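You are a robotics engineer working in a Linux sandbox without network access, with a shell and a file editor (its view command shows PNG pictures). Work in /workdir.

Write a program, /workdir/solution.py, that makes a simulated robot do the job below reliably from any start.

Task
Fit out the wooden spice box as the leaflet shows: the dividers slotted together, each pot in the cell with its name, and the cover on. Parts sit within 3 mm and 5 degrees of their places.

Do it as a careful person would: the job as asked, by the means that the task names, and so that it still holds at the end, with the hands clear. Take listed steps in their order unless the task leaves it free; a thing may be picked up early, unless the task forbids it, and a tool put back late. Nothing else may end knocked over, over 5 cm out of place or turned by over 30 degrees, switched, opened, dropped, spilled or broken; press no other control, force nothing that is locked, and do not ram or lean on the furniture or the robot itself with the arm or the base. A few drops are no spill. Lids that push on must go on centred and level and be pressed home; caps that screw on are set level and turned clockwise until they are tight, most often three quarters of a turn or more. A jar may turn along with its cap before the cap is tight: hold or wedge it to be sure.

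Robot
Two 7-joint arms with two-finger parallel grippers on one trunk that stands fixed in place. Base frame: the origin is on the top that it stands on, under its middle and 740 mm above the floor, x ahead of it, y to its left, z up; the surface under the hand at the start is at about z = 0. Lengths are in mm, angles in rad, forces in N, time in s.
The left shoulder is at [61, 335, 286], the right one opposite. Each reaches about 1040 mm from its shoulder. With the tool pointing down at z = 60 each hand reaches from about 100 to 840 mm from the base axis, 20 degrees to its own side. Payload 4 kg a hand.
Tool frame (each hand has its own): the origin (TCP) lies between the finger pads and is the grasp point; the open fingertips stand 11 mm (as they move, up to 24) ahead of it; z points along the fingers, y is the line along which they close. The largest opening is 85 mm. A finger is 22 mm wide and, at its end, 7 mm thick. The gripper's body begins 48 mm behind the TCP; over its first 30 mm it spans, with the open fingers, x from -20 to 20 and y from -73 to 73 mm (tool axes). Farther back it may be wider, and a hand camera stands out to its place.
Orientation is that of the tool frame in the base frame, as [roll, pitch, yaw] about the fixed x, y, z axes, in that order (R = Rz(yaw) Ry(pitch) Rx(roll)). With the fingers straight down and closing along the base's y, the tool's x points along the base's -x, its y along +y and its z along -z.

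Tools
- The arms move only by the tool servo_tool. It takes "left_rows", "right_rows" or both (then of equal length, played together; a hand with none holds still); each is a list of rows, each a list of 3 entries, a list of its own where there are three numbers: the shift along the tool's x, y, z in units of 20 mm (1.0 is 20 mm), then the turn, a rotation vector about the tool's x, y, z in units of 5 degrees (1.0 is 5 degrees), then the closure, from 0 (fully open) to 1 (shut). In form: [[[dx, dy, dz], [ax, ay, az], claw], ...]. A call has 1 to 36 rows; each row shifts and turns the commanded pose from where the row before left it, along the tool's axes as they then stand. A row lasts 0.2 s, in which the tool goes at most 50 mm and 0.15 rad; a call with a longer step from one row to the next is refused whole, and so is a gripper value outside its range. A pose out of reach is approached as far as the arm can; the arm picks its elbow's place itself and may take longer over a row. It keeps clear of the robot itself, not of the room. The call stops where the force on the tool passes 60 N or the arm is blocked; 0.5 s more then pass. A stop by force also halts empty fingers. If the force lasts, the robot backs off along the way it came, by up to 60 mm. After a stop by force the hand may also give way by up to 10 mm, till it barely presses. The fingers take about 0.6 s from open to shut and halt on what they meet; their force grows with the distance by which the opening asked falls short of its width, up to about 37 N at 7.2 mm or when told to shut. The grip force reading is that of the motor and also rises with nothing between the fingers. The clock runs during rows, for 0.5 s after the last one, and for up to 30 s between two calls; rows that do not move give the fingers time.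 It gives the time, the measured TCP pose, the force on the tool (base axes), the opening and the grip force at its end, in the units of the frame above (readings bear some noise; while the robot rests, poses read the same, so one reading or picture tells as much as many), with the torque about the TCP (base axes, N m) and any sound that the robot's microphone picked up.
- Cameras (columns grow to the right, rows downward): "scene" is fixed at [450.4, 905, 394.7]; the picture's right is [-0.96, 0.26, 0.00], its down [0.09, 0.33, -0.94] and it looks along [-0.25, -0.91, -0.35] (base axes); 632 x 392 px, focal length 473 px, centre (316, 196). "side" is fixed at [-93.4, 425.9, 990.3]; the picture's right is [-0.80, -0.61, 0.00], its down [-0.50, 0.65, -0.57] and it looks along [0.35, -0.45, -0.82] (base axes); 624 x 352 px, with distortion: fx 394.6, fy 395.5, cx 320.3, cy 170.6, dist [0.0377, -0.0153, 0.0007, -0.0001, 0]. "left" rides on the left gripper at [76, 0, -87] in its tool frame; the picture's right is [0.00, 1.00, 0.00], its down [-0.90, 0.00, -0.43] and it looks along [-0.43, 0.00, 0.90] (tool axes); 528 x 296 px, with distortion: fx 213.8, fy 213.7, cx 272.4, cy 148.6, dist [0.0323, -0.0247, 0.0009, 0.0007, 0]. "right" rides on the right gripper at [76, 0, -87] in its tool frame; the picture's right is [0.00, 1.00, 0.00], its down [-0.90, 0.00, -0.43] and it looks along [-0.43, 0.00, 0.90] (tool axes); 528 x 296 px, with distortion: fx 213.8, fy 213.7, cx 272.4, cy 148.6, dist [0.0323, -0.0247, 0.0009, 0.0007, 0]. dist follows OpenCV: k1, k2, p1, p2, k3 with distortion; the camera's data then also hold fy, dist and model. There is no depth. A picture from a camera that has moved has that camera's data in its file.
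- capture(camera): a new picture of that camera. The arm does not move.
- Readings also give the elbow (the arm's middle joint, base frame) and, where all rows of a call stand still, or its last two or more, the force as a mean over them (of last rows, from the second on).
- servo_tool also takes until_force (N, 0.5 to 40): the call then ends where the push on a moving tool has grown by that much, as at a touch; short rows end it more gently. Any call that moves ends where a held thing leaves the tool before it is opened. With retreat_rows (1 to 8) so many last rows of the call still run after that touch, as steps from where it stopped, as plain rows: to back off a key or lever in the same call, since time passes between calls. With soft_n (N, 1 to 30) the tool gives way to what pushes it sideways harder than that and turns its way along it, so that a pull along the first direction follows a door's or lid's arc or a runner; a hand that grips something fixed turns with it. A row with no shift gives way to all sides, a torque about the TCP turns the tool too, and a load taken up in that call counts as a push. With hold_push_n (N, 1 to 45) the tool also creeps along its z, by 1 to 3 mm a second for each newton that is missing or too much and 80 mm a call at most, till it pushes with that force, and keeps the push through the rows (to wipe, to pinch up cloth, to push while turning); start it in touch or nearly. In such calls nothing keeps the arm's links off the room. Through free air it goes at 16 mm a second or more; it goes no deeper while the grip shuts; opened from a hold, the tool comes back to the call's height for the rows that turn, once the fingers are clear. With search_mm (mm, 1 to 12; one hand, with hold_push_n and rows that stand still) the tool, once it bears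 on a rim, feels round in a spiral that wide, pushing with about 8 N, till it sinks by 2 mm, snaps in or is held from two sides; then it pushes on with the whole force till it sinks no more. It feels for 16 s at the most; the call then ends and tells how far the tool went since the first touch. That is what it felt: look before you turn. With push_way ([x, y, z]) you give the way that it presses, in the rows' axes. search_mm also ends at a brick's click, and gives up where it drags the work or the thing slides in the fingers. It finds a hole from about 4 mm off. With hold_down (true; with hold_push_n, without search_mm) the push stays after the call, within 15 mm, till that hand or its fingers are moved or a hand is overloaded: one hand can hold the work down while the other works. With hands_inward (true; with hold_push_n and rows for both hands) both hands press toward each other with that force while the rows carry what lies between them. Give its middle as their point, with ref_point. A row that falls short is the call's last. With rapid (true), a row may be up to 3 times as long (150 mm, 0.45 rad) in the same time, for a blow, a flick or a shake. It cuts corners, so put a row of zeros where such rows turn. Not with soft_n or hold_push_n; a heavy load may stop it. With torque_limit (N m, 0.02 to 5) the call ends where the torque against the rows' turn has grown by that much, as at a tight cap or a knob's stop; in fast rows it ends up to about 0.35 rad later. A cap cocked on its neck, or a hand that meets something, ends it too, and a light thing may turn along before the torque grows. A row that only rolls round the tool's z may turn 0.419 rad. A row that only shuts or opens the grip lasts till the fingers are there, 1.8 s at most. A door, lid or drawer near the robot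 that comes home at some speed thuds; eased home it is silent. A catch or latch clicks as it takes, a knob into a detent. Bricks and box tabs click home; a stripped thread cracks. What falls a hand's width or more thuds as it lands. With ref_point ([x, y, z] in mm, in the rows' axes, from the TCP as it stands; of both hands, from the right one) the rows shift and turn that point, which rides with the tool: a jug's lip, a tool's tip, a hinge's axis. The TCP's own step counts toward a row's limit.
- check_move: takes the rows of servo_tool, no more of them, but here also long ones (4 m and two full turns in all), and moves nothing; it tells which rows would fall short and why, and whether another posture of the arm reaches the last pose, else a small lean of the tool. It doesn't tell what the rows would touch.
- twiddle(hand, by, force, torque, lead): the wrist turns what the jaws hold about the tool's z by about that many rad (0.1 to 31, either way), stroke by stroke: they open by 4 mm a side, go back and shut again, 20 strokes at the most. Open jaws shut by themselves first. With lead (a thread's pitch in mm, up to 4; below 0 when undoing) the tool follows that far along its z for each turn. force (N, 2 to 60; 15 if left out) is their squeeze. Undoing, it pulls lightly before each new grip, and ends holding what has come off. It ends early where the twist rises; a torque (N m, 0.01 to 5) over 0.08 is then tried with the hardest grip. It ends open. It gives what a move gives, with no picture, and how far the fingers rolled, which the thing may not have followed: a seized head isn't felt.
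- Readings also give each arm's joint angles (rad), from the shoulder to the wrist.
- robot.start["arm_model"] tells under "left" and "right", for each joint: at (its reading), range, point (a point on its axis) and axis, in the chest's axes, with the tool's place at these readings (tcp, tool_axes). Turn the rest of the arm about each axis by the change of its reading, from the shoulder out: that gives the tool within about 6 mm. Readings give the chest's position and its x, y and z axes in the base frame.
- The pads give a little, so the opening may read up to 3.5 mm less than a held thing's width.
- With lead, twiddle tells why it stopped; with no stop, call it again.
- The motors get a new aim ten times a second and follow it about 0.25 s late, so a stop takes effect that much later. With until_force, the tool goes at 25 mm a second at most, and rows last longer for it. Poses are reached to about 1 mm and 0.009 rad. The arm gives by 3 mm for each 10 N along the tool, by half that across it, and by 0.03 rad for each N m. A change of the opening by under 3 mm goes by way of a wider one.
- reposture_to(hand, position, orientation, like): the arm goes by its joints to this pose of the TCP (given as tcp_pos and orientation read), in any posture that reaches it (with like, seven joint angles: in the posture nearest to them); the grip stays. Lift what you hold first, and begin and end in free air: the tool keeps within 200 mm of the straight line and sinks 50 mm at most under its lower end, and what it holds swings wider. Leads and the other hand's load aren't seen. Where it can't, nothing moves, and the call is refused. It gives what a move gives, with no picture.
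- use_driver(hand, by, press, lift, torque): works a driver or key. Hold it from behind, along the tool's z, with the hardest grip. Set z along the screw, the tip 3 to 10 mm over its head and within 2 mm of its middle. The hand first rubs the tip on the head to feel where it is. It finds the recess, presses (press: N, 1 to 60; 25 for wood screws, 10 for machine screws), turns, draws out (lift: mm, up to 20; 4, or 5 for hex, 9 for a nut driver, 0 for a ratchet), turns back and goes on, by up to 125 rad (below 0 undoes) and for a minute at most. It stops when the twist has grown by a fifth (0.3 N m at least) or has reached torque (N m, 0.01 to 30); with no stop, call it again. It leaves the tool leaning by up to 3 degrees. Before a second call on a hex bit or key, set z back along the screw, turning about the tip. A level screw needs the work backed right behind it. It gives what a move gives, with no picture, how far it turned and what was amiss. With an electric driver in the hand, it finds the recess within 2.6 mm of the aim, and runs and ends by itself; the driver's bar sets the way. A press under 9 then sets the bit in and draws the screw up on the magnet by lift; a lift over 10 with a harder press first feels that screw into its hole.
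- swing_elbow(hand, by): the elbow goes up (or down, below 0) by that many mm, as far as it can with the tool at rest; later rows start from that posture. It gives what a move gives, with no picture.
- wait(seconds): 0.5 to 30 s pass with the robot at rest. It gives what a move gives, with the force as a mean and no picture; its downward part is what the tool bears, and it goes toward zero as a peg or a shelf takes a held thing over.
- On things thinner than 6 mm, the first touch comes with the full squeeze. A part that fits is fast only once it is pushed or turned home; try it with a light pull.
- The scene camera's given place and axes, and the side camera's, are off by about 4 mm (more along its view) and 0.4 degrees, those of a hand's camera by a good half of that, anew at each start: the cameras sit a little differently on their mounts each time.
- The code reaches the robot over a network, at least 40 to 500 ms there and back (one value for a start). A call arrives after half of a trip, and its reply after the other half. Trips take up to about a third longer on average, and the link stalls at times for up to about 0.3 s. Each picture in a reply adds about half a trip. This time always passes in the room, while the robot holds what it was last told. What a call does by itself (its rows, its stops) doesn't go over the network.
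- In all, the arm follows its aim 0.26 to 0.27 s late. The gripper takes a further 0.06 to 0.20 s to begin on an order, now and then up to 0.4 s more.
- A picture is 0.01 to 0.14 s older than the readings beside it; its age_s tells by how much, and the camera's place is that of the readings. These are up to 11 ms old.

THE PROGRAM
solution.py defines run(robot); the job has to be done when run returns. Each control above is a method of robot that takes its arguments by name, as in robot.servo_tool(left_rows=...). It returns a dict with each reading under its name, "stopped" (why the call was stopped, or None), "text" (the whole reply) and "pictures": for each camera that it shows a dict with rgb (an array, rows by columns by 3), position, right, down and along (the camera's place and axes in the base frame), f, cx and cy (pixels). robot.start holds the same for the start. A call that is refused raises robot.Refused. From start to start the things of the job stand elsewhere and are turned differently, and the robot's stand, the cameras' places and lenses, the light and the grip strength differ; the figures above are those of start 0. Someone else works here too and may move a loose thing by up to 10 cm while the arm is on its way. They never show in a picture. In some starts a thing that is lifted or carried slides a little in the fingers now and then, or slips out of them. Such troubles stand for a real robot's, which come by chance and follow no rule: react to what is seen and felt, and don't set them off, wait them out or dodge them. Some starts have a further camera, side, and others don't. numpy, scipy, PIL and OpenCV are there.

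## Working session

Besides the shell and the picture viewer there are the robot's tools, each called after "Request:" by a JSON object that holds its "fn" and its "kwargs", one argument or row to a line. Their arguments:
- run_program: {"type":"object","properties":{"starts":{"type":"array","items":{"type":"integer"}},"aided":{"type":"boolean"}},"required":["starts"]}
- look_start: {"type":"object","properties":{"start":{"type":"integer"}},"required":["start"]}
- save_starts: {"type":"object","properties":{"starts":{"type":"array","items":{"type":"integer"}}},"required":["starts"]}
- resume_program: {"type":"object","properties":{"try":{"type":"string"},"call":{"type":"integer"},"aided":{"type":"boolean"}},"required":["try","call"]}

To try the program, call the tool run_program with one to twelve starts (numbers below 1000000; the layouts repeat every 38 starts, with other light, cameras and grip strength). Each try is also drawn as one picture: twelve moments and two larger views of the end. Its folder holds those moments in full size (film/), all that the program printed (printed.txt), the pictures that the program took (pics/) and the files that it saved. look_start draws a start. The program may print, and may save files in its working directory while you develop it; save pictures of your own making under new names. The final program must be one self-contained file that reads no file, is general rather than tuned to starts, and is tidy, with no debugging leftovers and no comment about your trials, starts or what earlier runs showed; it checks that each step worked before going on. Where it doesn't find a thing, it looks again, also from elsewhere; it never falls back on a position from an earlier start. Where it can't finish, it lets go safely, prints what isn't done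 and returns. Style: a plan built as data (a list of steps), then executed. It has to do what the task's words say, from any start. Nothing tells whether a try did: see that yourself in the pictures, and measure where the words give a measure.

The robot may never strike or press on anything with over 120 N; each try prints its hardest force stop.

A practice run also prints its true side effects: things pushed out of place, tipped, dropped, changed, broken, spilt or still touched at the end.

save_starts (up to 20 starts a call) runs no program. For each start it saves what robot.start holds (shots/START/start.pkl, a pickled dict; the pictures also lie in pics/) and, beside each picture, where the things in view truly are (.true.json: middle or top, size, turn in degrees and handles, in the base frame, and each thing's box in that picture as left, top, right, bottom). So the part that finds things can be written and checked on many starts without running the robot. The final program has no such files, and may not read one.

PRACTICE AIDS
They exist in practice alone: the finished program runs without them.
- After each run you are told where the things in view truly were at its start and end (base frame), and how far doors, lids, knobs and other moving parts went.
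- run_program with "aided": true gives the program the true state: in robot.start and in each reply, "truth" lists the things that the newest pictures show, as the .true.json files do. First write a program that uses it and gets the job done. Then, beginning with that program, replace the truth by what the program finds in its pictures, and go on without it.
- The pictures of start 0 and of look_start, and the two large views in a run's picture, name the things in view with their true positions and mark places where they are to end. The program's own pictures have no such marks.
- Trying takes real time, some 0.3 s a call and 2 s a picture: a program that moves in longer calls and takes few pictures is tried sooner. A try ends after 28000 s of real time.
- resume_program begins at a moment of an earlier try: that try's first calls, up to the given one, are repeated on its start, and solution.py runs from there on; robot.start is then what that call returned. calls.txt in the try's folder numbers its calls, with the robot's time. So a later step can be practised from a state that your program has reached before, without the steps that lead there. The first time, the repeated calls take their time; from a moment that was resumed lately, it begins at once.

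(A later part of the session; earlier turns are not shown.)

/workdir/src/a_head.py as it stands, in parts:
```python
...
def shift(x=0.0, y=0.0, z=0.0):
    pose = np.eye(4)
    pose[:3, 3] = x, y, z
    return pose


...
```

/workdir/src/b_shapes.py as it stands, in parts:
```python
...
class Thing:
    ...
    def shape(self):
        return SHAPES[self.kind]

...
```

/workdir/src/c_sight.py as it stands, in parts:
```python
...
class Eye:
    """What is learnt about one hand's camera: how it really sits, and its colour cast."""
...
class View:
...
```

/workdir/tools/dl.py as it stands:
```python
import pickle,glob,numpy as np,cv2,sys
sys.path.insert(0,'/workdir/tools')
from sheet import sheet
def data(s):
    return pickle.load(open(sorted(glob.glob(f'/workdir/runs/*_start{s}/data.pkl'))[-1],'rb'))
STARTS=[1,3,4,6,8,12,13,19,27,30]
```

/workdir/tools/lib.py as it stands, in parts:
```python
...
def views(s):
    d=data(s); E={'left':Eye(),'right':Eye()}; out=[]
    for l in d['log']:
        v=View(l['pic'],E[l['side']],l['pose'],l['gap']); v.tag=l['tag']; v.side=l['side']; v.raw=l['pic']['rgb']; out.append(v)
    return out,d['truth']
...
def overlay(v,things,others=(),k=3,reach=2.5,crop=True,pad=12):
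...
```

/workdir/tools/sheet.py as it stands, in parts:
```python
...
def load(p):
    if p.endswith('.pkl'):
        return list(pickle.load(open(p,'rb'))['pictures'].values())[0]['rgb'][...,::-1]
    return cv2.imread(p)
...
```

```bash
cd /workdir; cut -c1-220 runs/011_start2/trace.txt | head -70; ls -la runs/011_start7/ | head -20
```

```text
#1 2s run>run>rise r[4] [ 400.  -357.5  379.5] F [-0.2  0.8 -0.1] gap 85.4 J [ 1.9 -0.6  1.3  1.6  0.6  1.7  2.5]  
#2 12s run>rise>straighten r[0] [ 350.  -523.8  429.9] F [-0.9  0.5 -0.1] gap 85.4 J [-0.6  0.1  0.   1.4  0.   1.7 -1. ]  
#3 14s run>run>rise l[6] [399.6  25.1 380.2] F [-0.6  0.4  1.1] gap 85.4 J [ 0.4  0.4 -0.5  1.2  0.2  1.6  2.3]  
#4 18s run>rise>go l[14] [300.3 100.5 430.2] F [-0.2  0.   0.8] gap 85.4 J [ 0.5  0.1 -0.3  1.4  0.   1.7  0.8]  
#5 19s survey>go>go l[3] [298.9 100.2 430.4] F [-0.4 -0.5 -0.5] gap 85.4 J [ 0.5  0.1 -0.3  1.4  0.   1.7  0.8]  
#6 19s PIC left run>carry_out>survey
#7 21s survey>go>go l[5] [299.7 169.1 438.9] F [-0.4 -0.1  0.4] gap 85.4 J [ 0.6  0.1 -0.3  1.4  0.3  1.9  0.7]  
#8 21s PIC left run>carry_out>survey
#9 25s use>go>go l[14] [439.6 -45.7 700.4] F [ 0.7 -0.2  0.1] gap 85.4 J [ 0.5 -0.  -0.3  1.1 -0.   1.   0. ]  
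#10 26s survey>go>go r[3] [ 350.  -524.   429.7] F [ 0.8 -0.2 -0.1] gap 85.4 J [-0.6  0.1  0.   1.4 -0.   1.7 -1. ]  
#11 26s PIC right run>carry_out>survey
#12 29s survey>go>go r[9] [ 349.9 -223.3  429.8] F [ 0.1 -1.3 -0.8] gap 85.4 J [-0.1  0.  -0.4  1.5  0.   1.7 -1.9]  
#13 29s PIC right run>carry_out>survey
#14 42s look_at>go>go r[11] [ 483.8 -433.3  142.8] F [-0.2  1.   0. ] gap 85.4 J [-0.4  0.5 -0.2  1.8  0.1  0.9 -1.9]  
#15 42s PIC right take_stock>take_stock_of_pots>look_at
#16 46s look_at>go>go r[6] [ 488.2 -569.1  141.9] F [ 0.1 -0.2  0.5] gap 85.4 J [-0.5  0.6 -0.1  1.6  0.   0.9 -2. ]  
#17 46s PIC right take_stock>take_stock_of_pots>look_at
#18 50s look_at>go>go r[7] [ 476.  -358.3  144.2] F [ 0.3  0.4 -0.1] gap 85.4 J [-0.3  0.5 -0.3  1.8  0.2  0.8 -1.8]  
#19 50s PIC right take_stock>take_stock_of_pots>look_at
#20 54s look_at>go>go r[5] [ 368.5 -378.1  142.5] F [ 0.7 -1.   0.1] gap 85.4 J [-0.4  0.3 -0.3  2.2  0.1  0.7 -1.7]  
#21 54s PIC right take_stock>take_stock_of_pots>look_at
#22 58s look_at>go>go r[7] [ 357.1 -581.4  141.5] F [ 0.  -0.4 -1. ] gap 85.4 J [-0.8  0.4 -0.1  1.9  0.1  0.8 -1.4]  
#23 58s PIC right take_stock>take_stock_of_pots>look_at
#24 62s look_at>go>go r[7] [ 288.4 -369.3  142.2] F [-0.6 -0.6 -0.2] gap 85.4 J [-0.5  0.1 -0.4  2.4  0.1  0.6 -1.3]  
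#25 62s PIC right take_stock>take_stock_of_pots>look_at
    survey 
        leaflet [546.  -20.    0.  -88.5  30. ]
        box [ 338. -128.    0.  -90.    0.]
        cover [266. 108.   7.  20.   0.]
        long divider [422.  340.   37.6  93.    0. ]
        left divider [470.  344.   37.6  96.    0. ]
        right divider [374.  340.   37.6  96.    0. ]
        turmeric [ 491.7 -409.1   12.   -96.     0. ]
        mustard [ 510.2 -549.6   -0.     1.5    0. ]
        cardamom [ 479.8 -327.5   12.  -145.5    0. ]
        cumin [ 373.7 -343.6   12.    31.5    0. ]
        chilli [ 374.6 -552.6   -0.    73.5    0. ]
        salt [ 282.1 -333.3   -0.   -12.     0. ] (21.1s)
    plan long divider left tool [422.9 322.   45.2] lean 0 (0.1s)
#26 67s use>go>go r[10] [ 348.7 -523.   431.8] F [-0.3 -0.2 -0.7] gap 85.4 J [-0.7  0.1 -0.1  1.4  0.   1.7 -1. ]  
#27 71s look_at>go>go l[16] [ 351.3 -118.1  131.8] F [-0.7  0.8 -0.1] gap 85.4 J [ 0.9  0.7 -0.2  1.4  0.2  1.   1.3]  
#28 71s PIC left pick_up>calibrate>look_at
    refine box 0.47 [ 333.1 -132.2    0.   -90.1    0. ] (0.4s)
    refine box 0.49 [ 333.  -132.2    0.   -90.     0. ] (0.4s)
    refine box 0.47 [ 333.  -132.2    0.   -90.     0. ] (0.1s)
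    locate box [ 333.  -132.2    0.   -90.     0. ] (1.5s)
#29 76s look_at>go>go l[12] [ 371.2 -197.3  131.5] F [1.1 0.  0. ] gap 85.4 J [ 1.1  0.9  0.1  1.1 -0.1  1.2  0.1]  
#30 76s PIC left pick_up>calibrate>look_at
    refine box 0.65 [ 335.7 -131.5    0.   -89.7    0. ] (0.4s)
    refine box 0.65 [ 335.7 -131.5    0.   -89.7    0. ] (0.5s)
    refine box 0.63 [ 335.7 -131.4    0.   -89.7    0. ] (0.1s)
    locate box [ 335.7 -131.4    0.   -89.7    0. ] (1.7s)
#31 80s look_at>go>go l[5] [ 322.1 -107.4   71.5] F [-0.2 -0.8  0.3] gap 85.4 J [ 1.1  0.7  0.1  1.6 -0.1  0.8  0.1]  
#32 80s PIC left pick_up>calibrate>look_at
    refine box 0.29 [ 336.9 -132.3    0.   -90.6    0. ] (0.3s)
    refine box 0.30 [ 336.9 -132.2    0.   -90.6    0. ] (0.4s)
   ! locate Lost the box is not where it was
   ! calibrate Lost the box is not where it was
#33 84s carry_out>recover>step l[7] [ 322.6 -107.2  125.5] F [0.3 0.  0. ] gap 85.4 J [ 1.1  0.7  0.1  1.6 -0.1  0.9  0.1]  
#34 87s survey>go>go l[11] [298.7  99.6 428.5] F [-0.7  0.7  0.6] gap 85.4 J [ 0.8  0.   0.   1.4 -0.   1.7  0.8]  
#35 87s PIC left run>carry_out>survey
#36 89s survey>go>go l[5] [301.8 170.5 441. ] F [-0.3  0.3 -1. ] gap 85.4 J [0.8 0.1 0.  1.4 0.2 1.9 0.8]  
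#37 89s PIC left run>carry_out>survey
#38 93s use>go>go l[14] [440.3 -45.2 699.9] F [ 0.2 -0.2 -0.7] gap 85.4 J [ 0.8 -0.   0.   1.1 -0.   1.   0. ]  
#39 94s survey>go>go r[3] [ 349.2 -524.6  430. ] F [-0.2  0.8  0.1] gap 85.4 J [-0.7  0.1 -0.1  1.4  0.   1.7 -1. ]  
#40 94s PIC right run>carry_out>survey
#41 97s survey>go>go r[9] [ 348.7 -223.4  429.8] F [ 0.   0.  -0.1] gap 85.4 J [-0.2  0.  -0.6  1.5  0.   1.7 -1.9]  
#42 97s PIC right run>carry_out>survey
#43 106s look_at>go>go r[11] [ 482.9 -433.2  142.7] F [-0.5  0.5  0.4] gap 85.4 J [-0.4  0.5 -0.3  1.8  0.2  0.9 -2. ]  
#44 106s PIC right take_stock>take_stock_of_pots>look_at
total 62300
drwxr-xr-x  4 agent agent     4096 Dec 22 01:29 .
drwxr-xr-x 21 agent agent     4096 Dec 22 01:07 ..
-rw-r--r--  1 agent agent    10141 Jan  1  1970 calls.txt
drwxr-xr-x  2 agent agent     4096 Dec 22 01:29 film
-rw-r--r--  1 agent agent  1443742 Jan  1  1970 film.png
drwxr-xr-x  2 agent agent    12288 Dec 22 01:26 pics
-rw-r--r--  1 agent agent     2584 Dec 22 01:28 printed.txt
-rw-r--r--  1 agent agent 62150788 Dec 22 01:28 rec.pkl
-rw-r--r--  1 agent agent    85215 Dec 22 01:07 solution.py
-rw-r--r--  1 agent agent    61385 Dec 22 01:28 trace.txt
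```

```bash
cd /workdir && cut -c1-200 runs/011_start7/trace.txt | sed -n 28,175p
```

```text
        box [ 386. -128.    0.  156.    0.]
        cover [286.  96.   7.   0.   0.]
        long divider [414.  348.   37.6  90.    0. ]
        left divider [462.  348.   37.6  96.    0. ]
        right divider [370.  352.   37.6  96.    0. ]
        turmeric [ 469.2 -305.4   12.  -144.     0. ]
        mustard [ 497.5 -569.1   -0.  -174.     0. ]
        cumin [ 419.8 -379.3    8.8 -178.6    0.7]
        cardamom [ 289.4 -344.9   -0.   105.     0. ]
        salt [ 372.7 -514.2   12.   131.9    0. ]
        chilli [ 558.1 -340.5   -0.  -123.     0. ] (21.5s)
    plan long divider left tool [414.  366.   45.2] lean 0 (0.1s)
#26 60s use>go>go r[11] [ 347.2 -524.4  430.3] F [-0.1 -0.3  0.3] gap 85.0 J [-0.6  0.1 -0.   1.4  0.   1.7 -1. ]  
#27 64s look_at>go>go l[16] [ 401.  -117.7  130.5] F [0.1 0.5 0.1] gap 85.2 J [ 0.9  0.8  0.   1.3 -0.   1.1  1.5]  
#28 64s PIC left pick_up>calibrate>look_at
    refine box 0.88 [ 387.7 -130.8    0.   153.4    0. ] (0.4s)
    refine box 0.88 [ 387.7 -130.8    0.   153.4    0. ] (0.5s)
    refine box 0.88 [ 387.7 -130.8    0.   153.4    0. ] (0.1s)
    locate box [ 387.7 -130.8    0.   153.4    0. ] (1.6s)
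#29 69s look_at>go>go l[12] [ 423.3 -196.3  132.4] F [ 0.3 -0.6 -0.9] gap 85.2 J [ 1.1  0.9  0.4  0.9 -0.3  1.3  0.3]  
#30 69s PIC left pick_up>calibrate>look_at
    refine box 0.82 [ 385.9 -128.2    0.   153.4    0. ] (0.4s)
    refine box 0.82 [ 385.9 -128.2    0.   153.4    0. ] (0.5s)
    refine box 0.82 [ 385.9 -128.2    0.   153.4    0. ] (0.1s)
    locate box [ 385.9 -128.2    0.   153.4    0. ] (1.7s)
#31 73s look_at>go>go l[6] [ 372.7 -104.4   70.9] F [0.1 0.  1. ] gap 85.2 J [ 1.1  0.8  0.3  1.5 -0.3  0.9  0.4]  
#32 73s PIC left pick_up>calibrate>look_at
    refine box 0.81 [ 385.3 -127.8   -0.   153.4    0. ] (0.3s)
    refine box 0.81 [ 385.3 -127.8   -0.   153.4    0. ] (0.4s)
    refine box 0.82 [ 385.3 -127.8   -0.   153.4    0. ] (0.1s)
    locate box [ 385.3 -127.8   -0.   153.4    0. ] (1.6s)
#33 78s look_at>go>go l[13] [ 364.8 -134.7  112.2] F [-0.3  0.   0.9] gap 85.2 J [ 1.4  0.8  0.7  1.4 -0.6  1.1 -0.9]  
#34 78s PIC left pick_up>calibrate>look_at
    refine box 0.93 [ 382.8 -129.8   -0.   153.3    0. ] (0.3s)
    refine box 0.93 [ 382.8 -129.8   -0.   153.3    0. ] (0.4s)
    refine box 0.93 [ 382.8 -129.8    0.   153.3    0. ] (0.1s)
    locate box [ 382.8 -129.8    0.   153.3    0. ] (1.3s)
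    calibrate [ 1.7 -2.5 -0.7 -0.2  0.  -0.1] (8.1s)
#35 84s reach>go>go l[14] [414.4 365.2 147.4] F [0.5 0.8 0.1] gap 21.7 J [ 0.7  0.5  1.1  2.1 -0.6  0.9 -0.8]  
#36 84s PIC left carry_out>put>pick_up
    refine long divider 1.00 [414.3 349.8  37.6  90.    0. ] (0.0s)
    refine long divider 0.99 [414.3 349.8  37.6  90.    0. ] (0.1s)
    refine long divider 0.99 [414.3 349.8  37.6  90.    0. ] (0.0s)
    locate long divider [414.3 349.8  37.6  90.    0. ] (0.3s)
    plan long divider left tool [414.3 367.8  45.2] lean 0 (0.1s)
#37 86s put>pick_up>slide l[5] [413.3 368.9  72.1] F [-0.5  0.8 -0.4] gap 21.7 J [ 0.6  0.7  1.   2.2 -0.8  0.8 -0.6]  
#38 86s PIC left carry_out>put>pick_up
    refine long divider 0.96 [414.8 349.3  37.6  90.    0. ] (0.0s)
#39 89s carry_out>put>pick_up l[8] [415.7 366.1  45.2] F [0.  0.7 0.4] gap 21.7 J [ 0.5  0.7  0.9  2.2 -0.9  0.7 -0.6]  
#40 89s PIC left carry_out>put>pick_up
    refine long divider 0.71 [414.8 350.7  37.6  90.    0. ] (0.1s)
#41 90s put>pick_up>set_opening l[1] [415.6 366.   45.3] F [-0.4  0.7 -0.1] gap 3.9 J [ 0.5  0.7  0.9  2.2 -0.9  0.7 -0.6]  
#42 92s put>pick_up>step l[5] [415.8 366.4  75.8] F [-0.7 -0.2  0.4] gap 3.9 J [ 0.6  0.7  1.   2.1 -0.8  0.8 -0.6]  
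#43 97s reach>go>go l[22] [ 399.1 -138.3  132.8] F [-0.5  0.4 -0.3] gap 3.9 J [ 1.2  0.8  0.5  1.3 -0.4  1.2 -0.2]  
#44 97s PIC left carry_out>put>set_in
    check_hold grip [ -16.2   -0.     7.9    0.2   -0.1 -179.8] (0.1s)
    refine box 0.86 [ 384.9 -130.7    0.   153.5    0. ] (0.3s)
    refine box 0.86 [ 384.9 -130.7    0.   153.5    0. ] (0.4s)
    refine box 0.86 [ 384.9 -130.7    0.   153.5    0. ] (0.1s)
    locate box [ 384.9 -130.7    0.   153.5    0. ] (1.5s)
#45 100s put>set_in>slide l[4] [ 399.3 -138.2   96.8] F [ 0.7 -0.5 -0.2] gap 3.9 J [ 1.2  0.9  0.5  1.3 -0.4  1.1 -0.2]  
#46 103s carry_out>put>set_in l[11] [ 398.6 -138.7   74.2] F [ 0.1 -0.1  0.2] gap 3.9 J [ 1.2  0.9  0.5  1.3 -0.4  1.  -0.2]  
#47 103s PIC left put>set_in>line_up
    check_hold grip [ -16.2    0.1    7.9    0.2   -0.1 -179.8] (0.1s)
    refine box 0.81 [ 385.1 -130.9    0.   153.5    0. ] (0.2s)
#48 104s set_in>line_up>step l[2] [ 401.  -138.8   74.6] F [-0.1  0.8 -0.7] gap 3.9 J [ 1.2  0.9  0.5  1.3 -0.4  1.  -0.2]  
#49 104s PIC left put>set_in>line_up
    check_hold grip [ -16.8    0.1    8.     0.2   -0.1 -179.9] (0.1s)
    refine box 0.80 [ 385.3 -131.     0.   153.5    0. ] (0.2s)
    line_up height 32.3 err [ 0.5 -0.3 32.3 -0.1  0.3  0.2] (0.7s)
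#50 106s set_in>lower>step l[3] [ 401.  -138.9   74.7] F [-0.2 -0.4 -0.5] gap 3.9 J [ 1.2  0.9  0.5  1.3 -0.4  1.  -0.2]  
#51 108s set_in>lower>step l[6] [ 401.  -138.8   69.4] F [0.1 0.4 0.2] gap 3.9 J [ 1.2  0.9  0.5  1.3 -0.4  1.  -0.2]  
#52 110s set_in>lower>step l[6] [ 400.4 -138.7   67.1] F [-2.3  2.4  3. ] gap 3.9 J [ 1.2  0.9  0.5  1.3 -0.4  1.  -0.2]  
    lower False (0.0s)
#53 111s put>set_in>step l[5] [ 400.6 -138.6   74. ] F [0.2 0.2 0.2] gap 3.9 J [ 1.2  0.9  0.5  1.3 -0.4  1.  -0.2]  
#54 111s PIC left put>set_in>line_up
    check_hold grip [ -16.8    0.2    8.     0.3   -0.1 -179.9] (0.1s)
    refine box 0.81 [ 385.3 -130.7    0.   153.5    0. ] (0.2s)
#55 113s set_in>line_up>step l[2] [ 400.5 -138.5   74.8] F [0.7 0.1 0.3] gap 3.9 J [ 1.2  0.9  0.5  1.3 -0.4  1.  -0.2]  
#56 113s PIC left put>set_in>line_up
    check_hold grip [ -16.8    0.2    8.     0.4   -0.1 -180. ] (0.1s)
    refine box 0.81 [ 385.1 -130.9    0.   153.5    0. ] (0.2s)
    line_up height 32.6 err [ 0.1 -0.1 32.6 -0.   0.1 -0.2] (0.7s)
#57 114s set_in>lower>step l[3] [ 400.5 -138.5   74.7] F [-0.2  0.3  0.2] gap 3.9 J [ 1.2  0.9  0.5  1.3 -0.4  1.  -0.2]  
#58 116s set_in>lower>step l[7] [ 400.6 -138.3   68.7] F [ 0.2 -0.7  0.4] gap 3.9 J [ 1.2  0.9  0.5  1.3 -0.4  1.  -0.2]  
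#59 118s set_in>lower>step l[6] [ 400.2 -138.5   65.8] F [-2.7  1.3  2.7] gap 3.9 J [ 1.2  0.9  0.5  1.3 -0.4  1.  -0.2]  
#60 121s set_in>lower>step l[9] [ 401.1 -138.5   46. ] F [-0.8 -0.3  3.5] gap 3.9 J [ 1.2  0.9  0.5  1.3 -0.5  1.  -0.2]  
#61 123s set_in>lower>step l[8] [ 401.2 -138.7   42.9] F [ 0.3 -0.8  0.6] gap 3.9 J [ 1.2  0.9  0.5  1.3 -0.5  1.  -0.2] STOP stopped in row 8 (left hand): the force on the tool changed by as much as 
    lower True (0.0s)
#62 124s set_in>let_go>set_opening l[1] [ 401.2 -138.6   42.7] F [ 0.8  0.2 -0.2] gap 22.2 J [ 1.2  0.9  0.5  1.3 -0.5  1.  -0.2]  
#63 126s put>set_in>let_go l[5] [ 400.1 -137.3  105.7] F [0.6 0.3 1. ] gap 22.2 J [ 1.2  0.8  0.5  1.3 -0.4  1.1 -0.2]  
#64 126s PIC left run>carry_out>put
    refine box 0.82 [ 385.4 -130.9    0.   153.5    0. ] (0.3s)
    refine long divider 0.97 [ 386.8 -131.3   34.9  -26.6    0.2] (0.1s)
    sits long divider True [ 1.4  0.2  0.8  0.   0.2 -0.1] (0.4s)
    plan left divider left tool [460.1 365.9  45.2] lean 0 (0.1s)
#65 131s reach>go>go l[18] [461.5 366.4 145.3] F [ 0.4 -0.3  0.7] gap 22.2 J [ 0.6  0.6  1.1  1.9 -0.7  1.  -0.9]  
#66 133s reach>go>go l[0] [461.4 366.3 145.4] F [-1.1  0.4  0. ] gap 22.2 J [ 0.2  0.4  0.4  1.9 -0.2  0.8 -1.4]  
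#67 133s PIC left carry_out>put>pick_up
    refine left divider 1.00 [462.4 349.8  37.6  90.1   0. ] (0.0s)
    refine left divider 1.00 [462.4 349.8  37.6  90.1   0. ] (0.1s)
    refine left divider 1.00 [462.4 349.9  37.6  90.1   0. ] (0.0s)
    locate left divider [462.4 349.9  37.6  90.1   0. ] (0.3s)
    plan left divider left tool [462.4 367.9  45.2] lean 0 (0.1s)
#68 135s put>pick_up>slide l[5] [462.  367.   72.4] F [-0.5  0.8 -0.3] gap 22.2 J [ 0.1  0.6  0.3  2.  -0.3  0.6 -1.2]  
#69 135s PIC left carry_out>put>pick_up
    refine left divider 0.95 [462.5 350.2  37.6  90.    0. ] (0.0s)
#70 138s carry_out>put>pick_up l[8] [462.9 367.5  44.6] F [-0.2 -0.2 -0.1] gap 22.2 J [ 0.1  0.6  0.3  2.  -0.3  0.6 -1.2]  
#71 138s PIC left carry_out>put>pick_up
    refine left divider 0.78 [462.8 350.5  37.6  90.    0. ] (0.0s)
#72 139s put>pick_up>set_opening l[1] [463.  367.5  44.7] F [-0.1  0.1 -0.4] gap 4.1 J [ 0.1  0.6  0.3  2.  -0.3  0.6 -1.2]  
#73 141s put>pick_up>step l[5] [462.9 366.6  74. ] F [0.3 0.8 0.2] gap 4.1 J [ 0.1  0.6  0.3  2.  -0.3  0.6 -1.2]  
#74 148s reach>go>go l[34] [ 407.  -153.3  132.5] F [ 0.  -0.6  0.5] gap 4.1 J [ 0.7  0.9 -0.5  1.2  0.4  1.2  0.8]  
#75 149s reach>go>go l[2] [ 406.1 -161.4  133.2] F [ 0.   0.1 -0.6] gap 4.1 J [ 0.7  0.9 -0.5  1.1  0.5  1.2  0.8]  
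#76 149s PIC left carry_out>put>set_in
    check_hold grip [-17.8   0.3   7.3   0.2   0.2 179.8] (0.1s)
    refine box 0.79 [ 385.4 -130.5    0.   153.5    0. ] (0.4s)
    refine box 0.79 [ 385.4 -130.5    0.   153.5    0. ] (0.5s)
    refine box 0.79 [ 385.4 -130.5    0.   153.5    0. ] (0.1s)
    locate box [ 385.4 -130.5    0.   153.5    0. ] (1.7s)
#77 153s put>set_in>slide l[4] [ 406.8 -159.5   96.7] F [ 0.5  0.2 -0.6] gap 4.1 J [ 0.7  0.9 -0.5  1.2  0.5  1.1  0.8]  
#78 156s carry_out>put>set_in l[11] [ 406.4 -161.5   75.8] F [-0.3 -0.2 -0.6] gap 4.1 J [ 0.7  1.  -0.5  1.2  0.5  1.1  0.8]  
#79 156s PIC left put>set_in>line_up
    check_hold grip [-17.8   0.3   7.4   0.3   0.2 179.8] (0.1s)
    refine box 0.81 [ 385.3 -130.8    0.   153.5    0. ] (0.2s)
    line_up height 34.3 err [ 0.5 -0.4 34.3  0.3 -0.2  0.2] (0.4s)
#80 157s set_in>lower>step l[3] [ 406.4 -161.6   75.8] F [ 0.2 -0.3 -0.1] gap 4.1 J [ 0.7  1.  -0.5  1.2  0.5  1.1  0.8]  
#81 159s set_in>lower>step l[7] [ 407.2 -160.5   68.9] F [ 0.6 -0.6 -0.4] gap 4.1 J [ 0.7  1.  -0.5  1.2  0.5  1.1  0.8]  
#82 161s set_in>lower>step l[6] [ 406.3 -161.3   64.9] F [ 0.1 -0.9 -0.5] gap 4.1 J [ 0.7  1.  -0.5  1.2  0.5  1.1  0.8]  
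#83 164s set_in>lower>step l[9] [ 406.6 -161.3   45.9] F [ 0.1 -0.4  1.2] gap 4.1 J [ 0.7  1.  -0.5  1.2  0.5  1.1  0.7]  
#84 166s set_in>lower>step l[8] [ 406.7 -161.4   42.3] F [-0.4 -0.8 -0.1] gap 4.1 J [ 0.7  1.  -0.5  1.2  0.5  1.   0.7] STOP stopped in row 8 (left hand): the force on the tool changed by as much as 
    lower True (0.0s)
#85 167s set_in>let_go>set_opening l[1] [ 406.6 -161.4   42.1] F [-0.8  0.8  0.6] gap 22.0 J [ 0.7  1.  -0.5  1.2  0.5  1.   0.7]  
#86 169s put>set_in>let_go l[5] [ 405.8 -160.6  105.6] F [ 0.  -0.7 -0.4] gap 22.0 J [ 0.7  0.9 -0.6  1.2  0.5  1.2  0.8]  
#87 169s PIC left run>carry_out>put
    refine box 0.77 [ 385.5 -130.8    0.   153.5    0. ] (0.3s)
    refine left divider 1.00 [ 415.3 -141.7   35.  -116.3    0.1] (0.1s)
    sits left divider False [-3.5 -0.5  0.9 -0.1  0.1  0.2] (0.4s)
    plan left divider left tool [ 407.3 -157.9   42.6] lean 0 (0.2s)
#88 171s reach>go>go l[3] [ 408.7 -158.3  142.5] F [0.2 0.7 0.2] gap 22.0 J [ 0.7  0.9 -0.6  1.1  0.5  1.2  0.8]  
#89 171s PIC left carry_out>put>pick_up
    refine left divider 1.00 [ 416.  -140.3   35.  -116.3    0.1] (0.1s)
    refine left divider 1.00 [ 414.2 -144.1   35.  -116.3    0. ] (0.1s)
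    refine left divider 1.00 [ 416.  -140.3   35.  -116.3    0.1] (0.0s)
    locate left divider [ 416.  -140.3   35.  -116.3    0.1] (0.5s)
    plan left divider left tool [ 424.  -124.2   42.7] lean 0 (0.2s)
#90 177s reach>go>go l[25] [ 423.7 -124.5  142.1] F [ 0.1 -0.2  0.1] gap 22.0 J [ 1.   0.8  0.2  1.2 -0.1  1.1 -1.9]  
#91 177s PIC left carry_out>put>pick_up
```

```bash
cd /workdir && cut -c1-170 runs/011_start7/trace.txt | sed -n 175,400p | grep -v "^    refine box" | sed -E 's/J \[[^]]*\]//' | head -190
```

```text
#91 177s PIC left carry_out>put>pick_up
    refine left divider 0.98 [ 414.1 -144.8   35.  -116.6    0.1] (0.1s)
    refine left divider 0.96 [ 412.1 -148.8   35.  -116.7    0. ] (0.1s)
    refine left divider 0.94 [ 414.  -144.8   35.  -116.8    0.1] (0.0s)
    locate left divider [ 414.  -144.8   35.  -116.8    0.1] (0.4s)
    plan left divider left tool [ 422.2 -128.7   42.7] lean 0 (0.1s)
#92 180s put>pick_up>slide l[5] [ 423.  -129.5   69.9] F [0.4 0.  0.2] gap 22.0   
#93 180s PIC left carry_out>put>pick_up
    refine left divider 0.84 [ 414.4 -144.6   35.  -116.5    0.1] (0.1s)
#94 182s carry_out>put>pick_up l[8] [ 421.3 -128.8   42.4] F [ 0.2 -1.2  0.5] gap 22.0   
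#95 182s PIC left carry_out>put>pick_up
    refine left divider 0.92 [ 414.4 -144.5   35.  -116.4    0.1] (0.1s)
#96 184s put>pick_up>set_opening l[1] [ 421.5 -128.9   42.7] F [-0.3 -0.1  0.5] gap 3.9   
#97 186s put>pick_up>step l[5] [ 421.4 -128.5   73. ] F [ 0.  -0.7 -0.7] gap 3.9   
#98 193s reach>go>go l[32] [ 409.5 -160.7  132.3] F [-0.5 -0.2 -0.6] gap 3.9   
#99 193s PIC left carry_out>put>set_in
    check_hold grip [-18.1   1.    7.5  -0.1  -0.1  -0.8] (0.1s)
    locate box [ 384.1 -130.     0.   153.5    0. ] (1.6s)
#100 196s put>set_in>slide l[4] [ 404.2 -160.5   99.5] F [-0.4  0.2  0.5] gap 3.9   
#101 199s carry_out>put>set_in l[11] [ 405.5 -161.8   73.1] F [ 0.2 -0.2 -0.9] gap 3.9   
#102 199s PIC left put>set_in>line_up
    check_hold grip [-18.2   0.8   7.5  -0.1  -0.2  -0.6] (0.1s)
    line_up height 31.4 err [-0.6  0.1 31.4 -0.1 -0.1 -0.2] (0.4s)
#103 201s set_in>lower>step l[3] [ 405.5 -161.8   73.2] F [ 0.4  0.4 -0.5] gap 3.9   
#104 202s set_in>lower>step l[6] [ 405.4 -161.8   70.5] F [-0.9  0.3  0.6] gap 3.9   
#105 204s set_in>lower>step l[7] [ 405.2 -161.9   65. ] F [-1.2  0.5  2. ] gap 3.9   
#106 207s set_in>lower>step l[9] [ 405.3 -161.5   44. ] F [ 0.2  0.4 -0.4] gap 3.9   
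#107 209s set_in>lower>step l[8] [ 405.1 -161.5   42.6] F [0.4 0.4 0.8] gap 3.9  STOP stopped in row 7 (left hand): the force on the
    lower True (0.0s)
#108 210s set_in>let_go>set_opening l[1] [ 405.  -161.5   42.5] F [ 0.8 -0.4 -0.4] gap 21.9   
#109 211s put>set_in>let_go l[5] [ 405.8 -161.   105.5] F [-1.  -1.2 -0.3] gap 21.9   
#110 211s PIC left run>carry_out>put
    refine left divider 1.00 [ 412.1 -145.9   35.    63.1    0.1] (0.1s)
    sits left divider True [-1.5  0.1  0.9  0.  -0.1 -0.4] (0.3s)
    plan right divider left tool [371.9 334.1  45.2] lean 0 (0.1s)
#111 216s reach>go>go l[14] [370.9 335.4 145.4] F [ 0.3 -0.5  0.2] gap 21.9   
#112 216s PIC left carry_out>put>pick_up
    refine right divider 0.98 [366.3 350.9  37.6  90.1   0. ] (0.0s)
    refine right divider 0.98 [366.3 350.9  37.6  90.1   0. ] (0.1s)
    refine right divider 0.98 [366.3 350.8  37.6  90.1   0. ] (0.0s)
    locate right divider [366.3 350.8  37.6  90.1   0. ] (0.4s)
    plan right divider left tool [366.3 332.8  45.2] lean 0 (0.1s)
#113 218s put>pick_up>slide l[5] [367.3 331.   72.8] F [ 0.1 -0.6 -0.8] gap 21.9   
#114 218s PIC left carry_out>put>pick_up
    refine right divider 0.97 [366.3 350.5  37.6  90.    0. ] (0.0s)
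#115 220s carry_out>put>pick_up l[8] [366.5 331.8  46.8] F [ 0.2 -0.4 -0.1] gap 21.9   
#116 220s PIC left carry_out>put>pick_up
    refine right divider 1.00 [366.2 350.9  37.6  90.1   0. ] (0.0s)
#117 222s put>pick_up>set_opening l[1] [366.4 331.8  46.8] F [-0.2 -0.1 -0.2] gap 3.9   
#118 224s put>pick_up>step l[5] [366.5 331.7  77.2] F [-1.1  0.6  1. ] gap 0.0   
#119 224s reach>go>go l[17] [366.7 331.7  77.2] F [-0.1  0.   0.4] gap 0.0  STOP stopped in row 1 (left hand): the held thing left t
#120 226s carry_out>recover>step l[7] [365.8 330.7 125.9] F [-0.2  0.3 -0.6] gap 0.0   
#121 229s survey>go>go l[11] [301.3 102.4 429.3] F [-0.4 -0.1 -0.5] gap 0.0   
#122 229s PIC left run>carry_out>survey
#123 231s survey>go>go l[5] [299.1 168.  440.3] F [-0.5 -0.4 -0.3] gap 0.0   
#124 231s PIC left run>carry_out>survey
#125 235s use>go>go l[14] [440.4 -45.6 700.3] F [ 0.1 -0.9  0.1] gap 0.0   
#126 236s survey>go>go r[3] [ 350.7 -523.1  429.9] F [-0.2 -0.7  0.4] gap 85.0   
#127 236s PIC right run>carry_out>survey
#128 239s survey>go>go r[9] [ 349.8 -224.   431.4] F [-0.5 -0.1 -0.3] gap 85.0   
#129 239s PIC right run>carry_out>survey
#130 248s look_at>go>go r[10] [ 464.3 -338.7  143.1] F [ 0.   1.  -0.7] gap 85.0   
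#131 248s PIC right take_stock>take_stock_of_pots>look_at
#132 252s look_at>go>go r[8] [ 479.8 -596.   144. ] F [-0.3 -0.2 -0.1] gap 85.0   
#133 252s PIC right take_stock>take_stock_of_pots>look_at
#134 256s look_at>go>go r[7] [ 414.2 -413.   142.3] F [-0.4 -0.6  0.6] gap 85.0   
#135 256s PIC right take_stock>take_stock_of_pots>look_at
#136 260s look_at>go>go r[5] [ 283.  -379.8  143.7] F [ 0.4  0.  -0.2] gap 85.0   
#137 260s PIC right take_stock>take_stock_of_pots>look_at
#138 264s look_at>go>go r[6] [ 352.7 -542.9  139.9] F [ 0.  -0.6  0.1] gap 85.0   
#139 264s PIC right take_stock>take_stock_of_pots>look_at
#140 268s look_at>go>go r[9] [ 568.8 -371.2  143.7] F [ 0.8 -0.6 -0.1] gap 85.0   
#141 268s PIC right take_stock>take_stock_of_pots>look_at
    survey 
        leaflet [550. -52.   0. -90.  30.]
        box [ 386. -128.    0.  156.    0.]
        cover [286.  92.   7.   0.   0.]
        long divider [ 387.4 -128.4   34.9  -24.1    0.2]
        left divider [ 414.5 -142.3   35.    65.6    0.1]
        right divider [366.  348.   37.6  96.    0. ]
        turmeric [ 469.1 -305.5   12.  -142.5    0. ]
        mustard [ 497.4 -569.3   -0.  -174.     0. ]
        cumin [ 419.  -381.8   12.  -178.5    0. ]
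        cardamom [ 289.4 -344.7   -0.   105.2    0. ]
        salt [ 372.6 -514.    12.   132.     0. ]
        chilli [ 557.8 -340.2   -0.  -123.     0. ] (18.5s)
    plan right divider left tool [367.9 330.1  45.2] lean 0 (0.1s)
#142 274s use>go>go r[11] [ 347.2 -524.3  429.8] F [-0.6 -0.4 -0.6] gap 85.0   
#143 278s reach>go>go l[17] [369.4 330.1 144.4] F [ 0.2 -0.3  1.1] gap 21.8   
#144 278s PIC left carry_out>put>pick_up
    refine right divider 0.98 [365.8 349.8  37.6  89.9   0. ] (0.1s)
    refine right divider 0.98 [365.8 349.8  37.6  89.9   0. ] (0.1s)
    refine right divider 0.98 [365.8 349.8  37.6  89.9   0. ] (0.0s)
    locate right divider [365.8 349.8  37.6  89.9   0. ] (0.4s)
    plan right divider left tool [365.8 331.8  45.2] lean 0 (0.1s)
#145 280s put>pick_up>slide l[5] [365.5 331.3  72.8] F [ 0.9 -0.2  0.3] gap 21.8   
#146 280s PIC left carry_out>put>pick_up
    refine right divider 0.94 [366.  350.   37.6  89.9   0. ] (0.0s)
#147 282s carry_out>put>pick_up l[8] [366.3 332.4  44.8] F [-0.5 -0.6  0.4] gap 21.8   
#148 282s PIC left carry_out>put>pick_up
    refine right divider 0.81 [366.  349.9  37.6  90.    0. ] (0.0s)
#149 284s put>pick_up>set_opening l[1] [366.6 332.5  45.2] F [0.2 0.9 0.7] gap 3.9   
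#150 286s put>pick_up>step l[5] [367.4 332.8  75.9] F [ 0.   0.8 -0.5] gap 3.9   
#151 292s reach>go>go l[28] [362.1 -99.9 133.5] F [-0.2 -0.2 -0.2] gap 3.9   
#152 292s PIC left carry_out>put>set_in
    check_hold grip [-16.9   0.2   7.2  -0.    0.1   0.2] (0.0s)
    locate box [ 384.1 -130.8    0.   153.5    0. ] (1.4s)
#153 295s put>set_in>slide l[4] [ 363.8 -100.4   97.5] F [-0.3 -0.6 -0.3] gap 3.9   
#154 298s carry_out>put>set_in l[11] [ 363.  -101.1   73.2] F [-1.  -0.4  0.2] gap 3.9   
#155 298s PIC left put>set_in>line_up
    check_hold grip [-16.9   0.2   7.2   0.    0.1   0.2] (0.1s)
#156 300s set_in>line_up>step l[2] [ 362.5 -102.4   74.6] F [-0.5 -0.7  0. ] gap 3.9   
#157 300s PIC left put>set_in>line_up
    check_hold grip [-16.8   0.2   7.3   0.    0.3   0.1] (0.1s)
#158 301s set_in>line_up>step l[2] [ 363.8 -101.9   74.3] F [ 0.6 -0.3  0.8] gap 3.9   
#159 301s PIC left put>set_in>line_up
    check_hold grip [-16.8   0.3   7.3   0.1   0.4   0.1] (0.1s)
#160 303s set_in>line_up>step l[2] [ 363.8 -102.    74.6] F [0.3 0.5 0.1] gap 3.9   
#161 303s PIC left put>set_in>line_up
    check_hold grip [-16.8   0.3   7.2   0.1   0.4   0. ] (0.1s)
    line_up height 33.5 err [ 0.   0.5 33.5  0.  -0.1  0.3] (1.7s)
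#162 304s set_in>lower>step l[3] [ 363.8 -101.9   74.5] F [ 0.6 -0.2  0.2] gap 3.9   
#163 306s set_in>lower>step l[7] [ 364.6 -100.7   68.3] F [-0.6 -0.8  0.4] gap 3.9   
#164 308s set_in>lower>step l[6] [ 364.7 -101.    64.9] F [-0.5 -0.4  0.6] gap 3.9   
#165 311s set_in>lower>step l[9] [ 363.7 -101.4   44.7] F [0.1 0.3 0.3] gap 3.9   
#166 313s set_in>lower>step l[8] [ 363.5 -101.4   41.3] F [-0.4  0.6  1.6] gap 3.9  STOP stopped in row 8 (left hand): the force on 
    lower True (0.0s)
#167 314s set_in>let_go>set_opening l[1] [ 363.5 -101.3   41.1] F [-0.3  0.5 -0.2] gap 22.1   
#168 316s put>set_in>let_go l[5] [ 364.  -102.2  103.2] F [-0.5  0.2  0.4] gap 22.1   
#169 316s PIC left run>carry_out>put
    refine right divider 1.00 [ 355.6 -116.3   34.1 -116.2    0.1] (0.1s)
    sits right divider True [0.1 0.  0.  0.  0.1 0.3] (0.3s)
    plan turmeric right tool [ 469.1 -305.5   66.2] lean 0 (0.2s)
#170 321s use>go>go l[18] [442.  -41.9 700.4] F [-0.3 -0.3  0.4] gap 22.1   
#171 324s look_at>go>go r[14] [ 371.3 -121.1  131.2] F [0.3 0.1 0.7] gap 85.0   
#172 324s PIC right pick_up>calibrate>look_at
    locate box [ 385.2 -129.5    0.   153.1    0. ] (1.6s)
#173 329s look_at>go>go r[12] [443.2 -81.1 131.3] F [-0.5  0.4  0.9] gap 85.0   
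#174 331s look_at>go>go r[0] [443.1 -81.  131.5] F [-1.1  0.5 -0.4] gap 85.0   
#175 331s PIC right pick_up>calibrate>look_at
    locate box [ 383.8 -130.2    0.   153.1    0. ] (1.7s)
#176 335s look_at>go>go r[5] [ 360.9 -148.    72.5] F [-0.3 -0.3 -0.3] gap 85.0   
#177 335s PIC right pick_up>calibrate>look_at
   ! locate Lost the box is not where it was
   ! calibrate Lost the box is not where it was
#178 339s carry_out>recover>step r[7] [ 362.  -148.6  125.1] F [ 0.8 -0.2 -0.1] gap 85.0   
#179 343s survey>go>go r[19] [ 352.6 -523.3  429.4] F [-0.2  0.   0. ] gap 85.0   
#180 343s PIC right run>carry_out>survey
#181 346s survey>go>go r[9] [ 349.8 -224.2  430.7] F [ 0.   0.7 -0.3] gap 85.0   
#182 346s PIC right run>carry_out>survey
#183 348s use>go>go r[9] [ 347.3 -524.2  428.6] F [-0.9  0.6  0.4] gap 85.0   
#184 352s survey>go>go l[12] [298.8 100.2 432.5] F [ 0.3  0.  -0.4] gap 22.1   
#185 352s PIC left run>carry_out>survey
#186 353s survey>go>go l[5] [300.1 171.3 438.7] F [-0.2  0.  -0.1] gap 22.1   
#187 353s PIC left run>carry_out>survey
#188 362s use>go>go l[14] [437.6 -46.5 698.2] F [-0.1 -0.4 -0.3] gap 22.1   
#189 365s look_at>go>go r[11] [ 489.2 -331.   142.9] F [0.3 0.7 0.1] gap 85.0   
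#190 365s PIC right take_stock>take_stock_of_pots>look_at
#191 369s look_at>go>go r[9] [ 502.9 -603.8  141.6] F [ 1.6 -0.6  0.3] gap 85.0   
#192 369s PIC right take_stock>take_stock_of_pots>look_at
#193 373s look_at>go>go r[7] [ 439.5 -408.8  142.6] F [-0.3 -0.4 -0.3] gap 85.0   
#194 373s PIC right take_stock>take_stock_of_pots>look_at
#195 376s look_at>go>go r[6] [ 306.1 -371.9  143.9] F [-0.7  0.2 -0.1] gap 85.0   
#196 376s PIC right take_stock>take_stock_of_pots>look_at
#197 379s look_at>go>go r[7] [ 376.7 -546.7  144.8] F [0.3 0.4 0.5] gap 85.0   
#198 379s PIC right take_stock>take_stock_of_pots>look_at
#199 384s look_at>go>go r[9] [ 583.2 -361.8  143.5] F [-0.5 -0.6  0. ] gap 85.0   
#200 384s PIC right take_stock>take_stock_of_pots>look_at
#201 389s use>go>go r[11] [ 347.5 -525.4  428.5] F [ 0.2 -0.2  0.5] gap 85.0   
#202 396s look_at>go>go l[34] [-142.4  465.9  178.2] F [ 0.5  0.1 -0.6] gap 22.1   
#203 398s look_at>go>go l[4] [-144.5  381.8  125.6] F [ 0.  -0.7  0.1] gap 22.1   
#204 400s look_at>go>go l[0] [-144.5  382.3  125.5] F [ 0.9  0.3 -0.3] gap 22.1   
#205 400s PIC left take_stock>take_stock_of_pots>look_at
#206 409s use>go>go l[34] [495.9  44.2 666.1] F [-0.7  0.2 -0.7] gap 22.1   
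#207 410s use>go>go l[4] [439.9 -43.2 698.9] F [-0.4 -0.3 -0.4] gap 22.1   
#208 413s use>go>go l[0] [440.3 -43.1 699. ] F [ 0.3  0.1 -1.1] gap 22.1   
#209 416s look_at>go>go r[13] [ 651.8 -305.4  124.2] F [-0.2  1.  -0.3] gap 85.0   
#210 416s PIC right take_stock>take_stock_of_pots>look_at
#211 424s look_at>go>go r[25] [-46.2 186.3 141. ] F [ 0.1 -0.1 -0.3] gap 85.0   
#212 424s PIC right take_stock>take_stock_of_pots>look_at
#213 432s use>go>go r[22] [ 349.4 -522.5  427.8] F [-0.3  0.2 -0.2] gap 85.0   
#214 438s look_at>go>go l[21] [-109.   118.2  143.2] F [-0.7  0.2 -0.5] gap 22.1   
#215 439s look_at>go>go l[0] [-109.1  118.   143.5] F [0.1 0.7 0.1] gap 22.1   
#216 439s PIC left take_stock>take_stock_of_pots>look_at
#217 442s survey>go>go l[22] [  3.3 175.2 214.1] F [-0.9 -0.7  0.5] gap 22.1   
#218 443s survey>go>go l[0] [  3.  175.2 214.2] F [-0.3  1.1 -0.8] gap 22.1   
#219 444s survey>go>go l[17] [ 13.1 182.  219.7] F [0.  0.3 0. ] gap 22.1   
#220 446s survey>go>go l[0] [ 13.1 181.9 219.7] F [-0.3 -0.8  0.1] gap 22.1   
#221 446s survey>go>go l[16] [ 18.4 185.1 222.4] F [0.5 0.4 0.2] gap 22.1   
#222 447s survey>go>go l[0] [ 18.4 185.2 222.4] F [-0.4  0.5  0.2] gap 22.1   
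```

```bash
cd /workdir && cat > tools/rl.py <<'E'
"""helpers for recorded runs"""
from lib import *
import glob
class Run:
    def __init__(s,name):
        s.dir=glob.glob(f'/workdir/runs/{name}')[0]; s.calls=[]
        with open(s.dir+'/rec.pkl','rb') as f:
            while True:
                try: s.calls.append(pickle.load(f))
                except (EOFError,pickle.UnpicklingError): break
        s.start=s.calls[0][2]; s.eyes={'left':Eye(),'right':Eye()}; s.views={}; s.last={}
        last={'left':s.start,'right':s.start}
        for n,(name,k,r,snap) in enumerate(s.calls):
            if name=='capture':
                side=k['camera']; rd=last[side]; P=shift(*rd[side+'_tcp_pos']); P[:3,:3]=Rotation.from_euler('xyz',rd[side+'_orientation']).as_matrix()
                s.last[n]=(side,P,rd[side+'_finger_gap'])
            elif n and not isinstance(r,str):
                last[k.get('hand') or ('left' if 'left_rows' in k else 'right')]=r
        s.pics=sorted(s.last)
    def view(s,n):
        for m in s.pics:
            if m<=n and m not in s.views:
                side,P,gap=s.last[m]; pic=s.calls[m][2]['pictures'][side]
                v=View(pic,s.eyes[side],P,gap); v.raw=pic['rgb']; v.side=side; v.n=m; s.views[m]=v
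        v=s.views[n]; v.eye.correction=s.calls[n][3]['corr'][v.side]; return v
    def snap(s,n): return s.calls[n][3]
    def things(s,n): return {k:Thing(kind,P.copy()) for k,(kind,P) in s.calls[n][3]['things'].items()}
    def after(s,n): return s.things(min([m for m in s.pics if m>n] or [n]))
    def truth(s,n):
        t=s.calls[n][2].get('truth',[]); return t.get('things',[]) if isinstance(t,dict) else t
def mosaic(ims,cols=2,path='/workdir/tmp/o.png'):
    h=max(i.shape[0] for i in ims); w=max(i.shape[1] for i in ims)
    ims=[np.pad(i,[[0,h-i.shape[0]],[0,w-i.shape[1]],[0,0]]) for i in ims]
    while len(ims)%cols: ims.append(ims[0]*0)
    cv2.imwrite(path,np.vstack([np.hstack(ims[i:i+cols]) for i in range(0,len(ims),cols)]))
E
cd tools; python3 -W ignore - <<'E'
from rl import *
R=Run('011_start2'); ims=[]
for n in (28,32):
    v=R.view(n); T=R.after(n); ims.append(overlay(v,[T['box']],k=3)); ims.append(cv2.resize(v.raw[...,::-1],None,fx=1.5,fy=1.5))
mosaic(ims)
E
```

```text
(no output)
```

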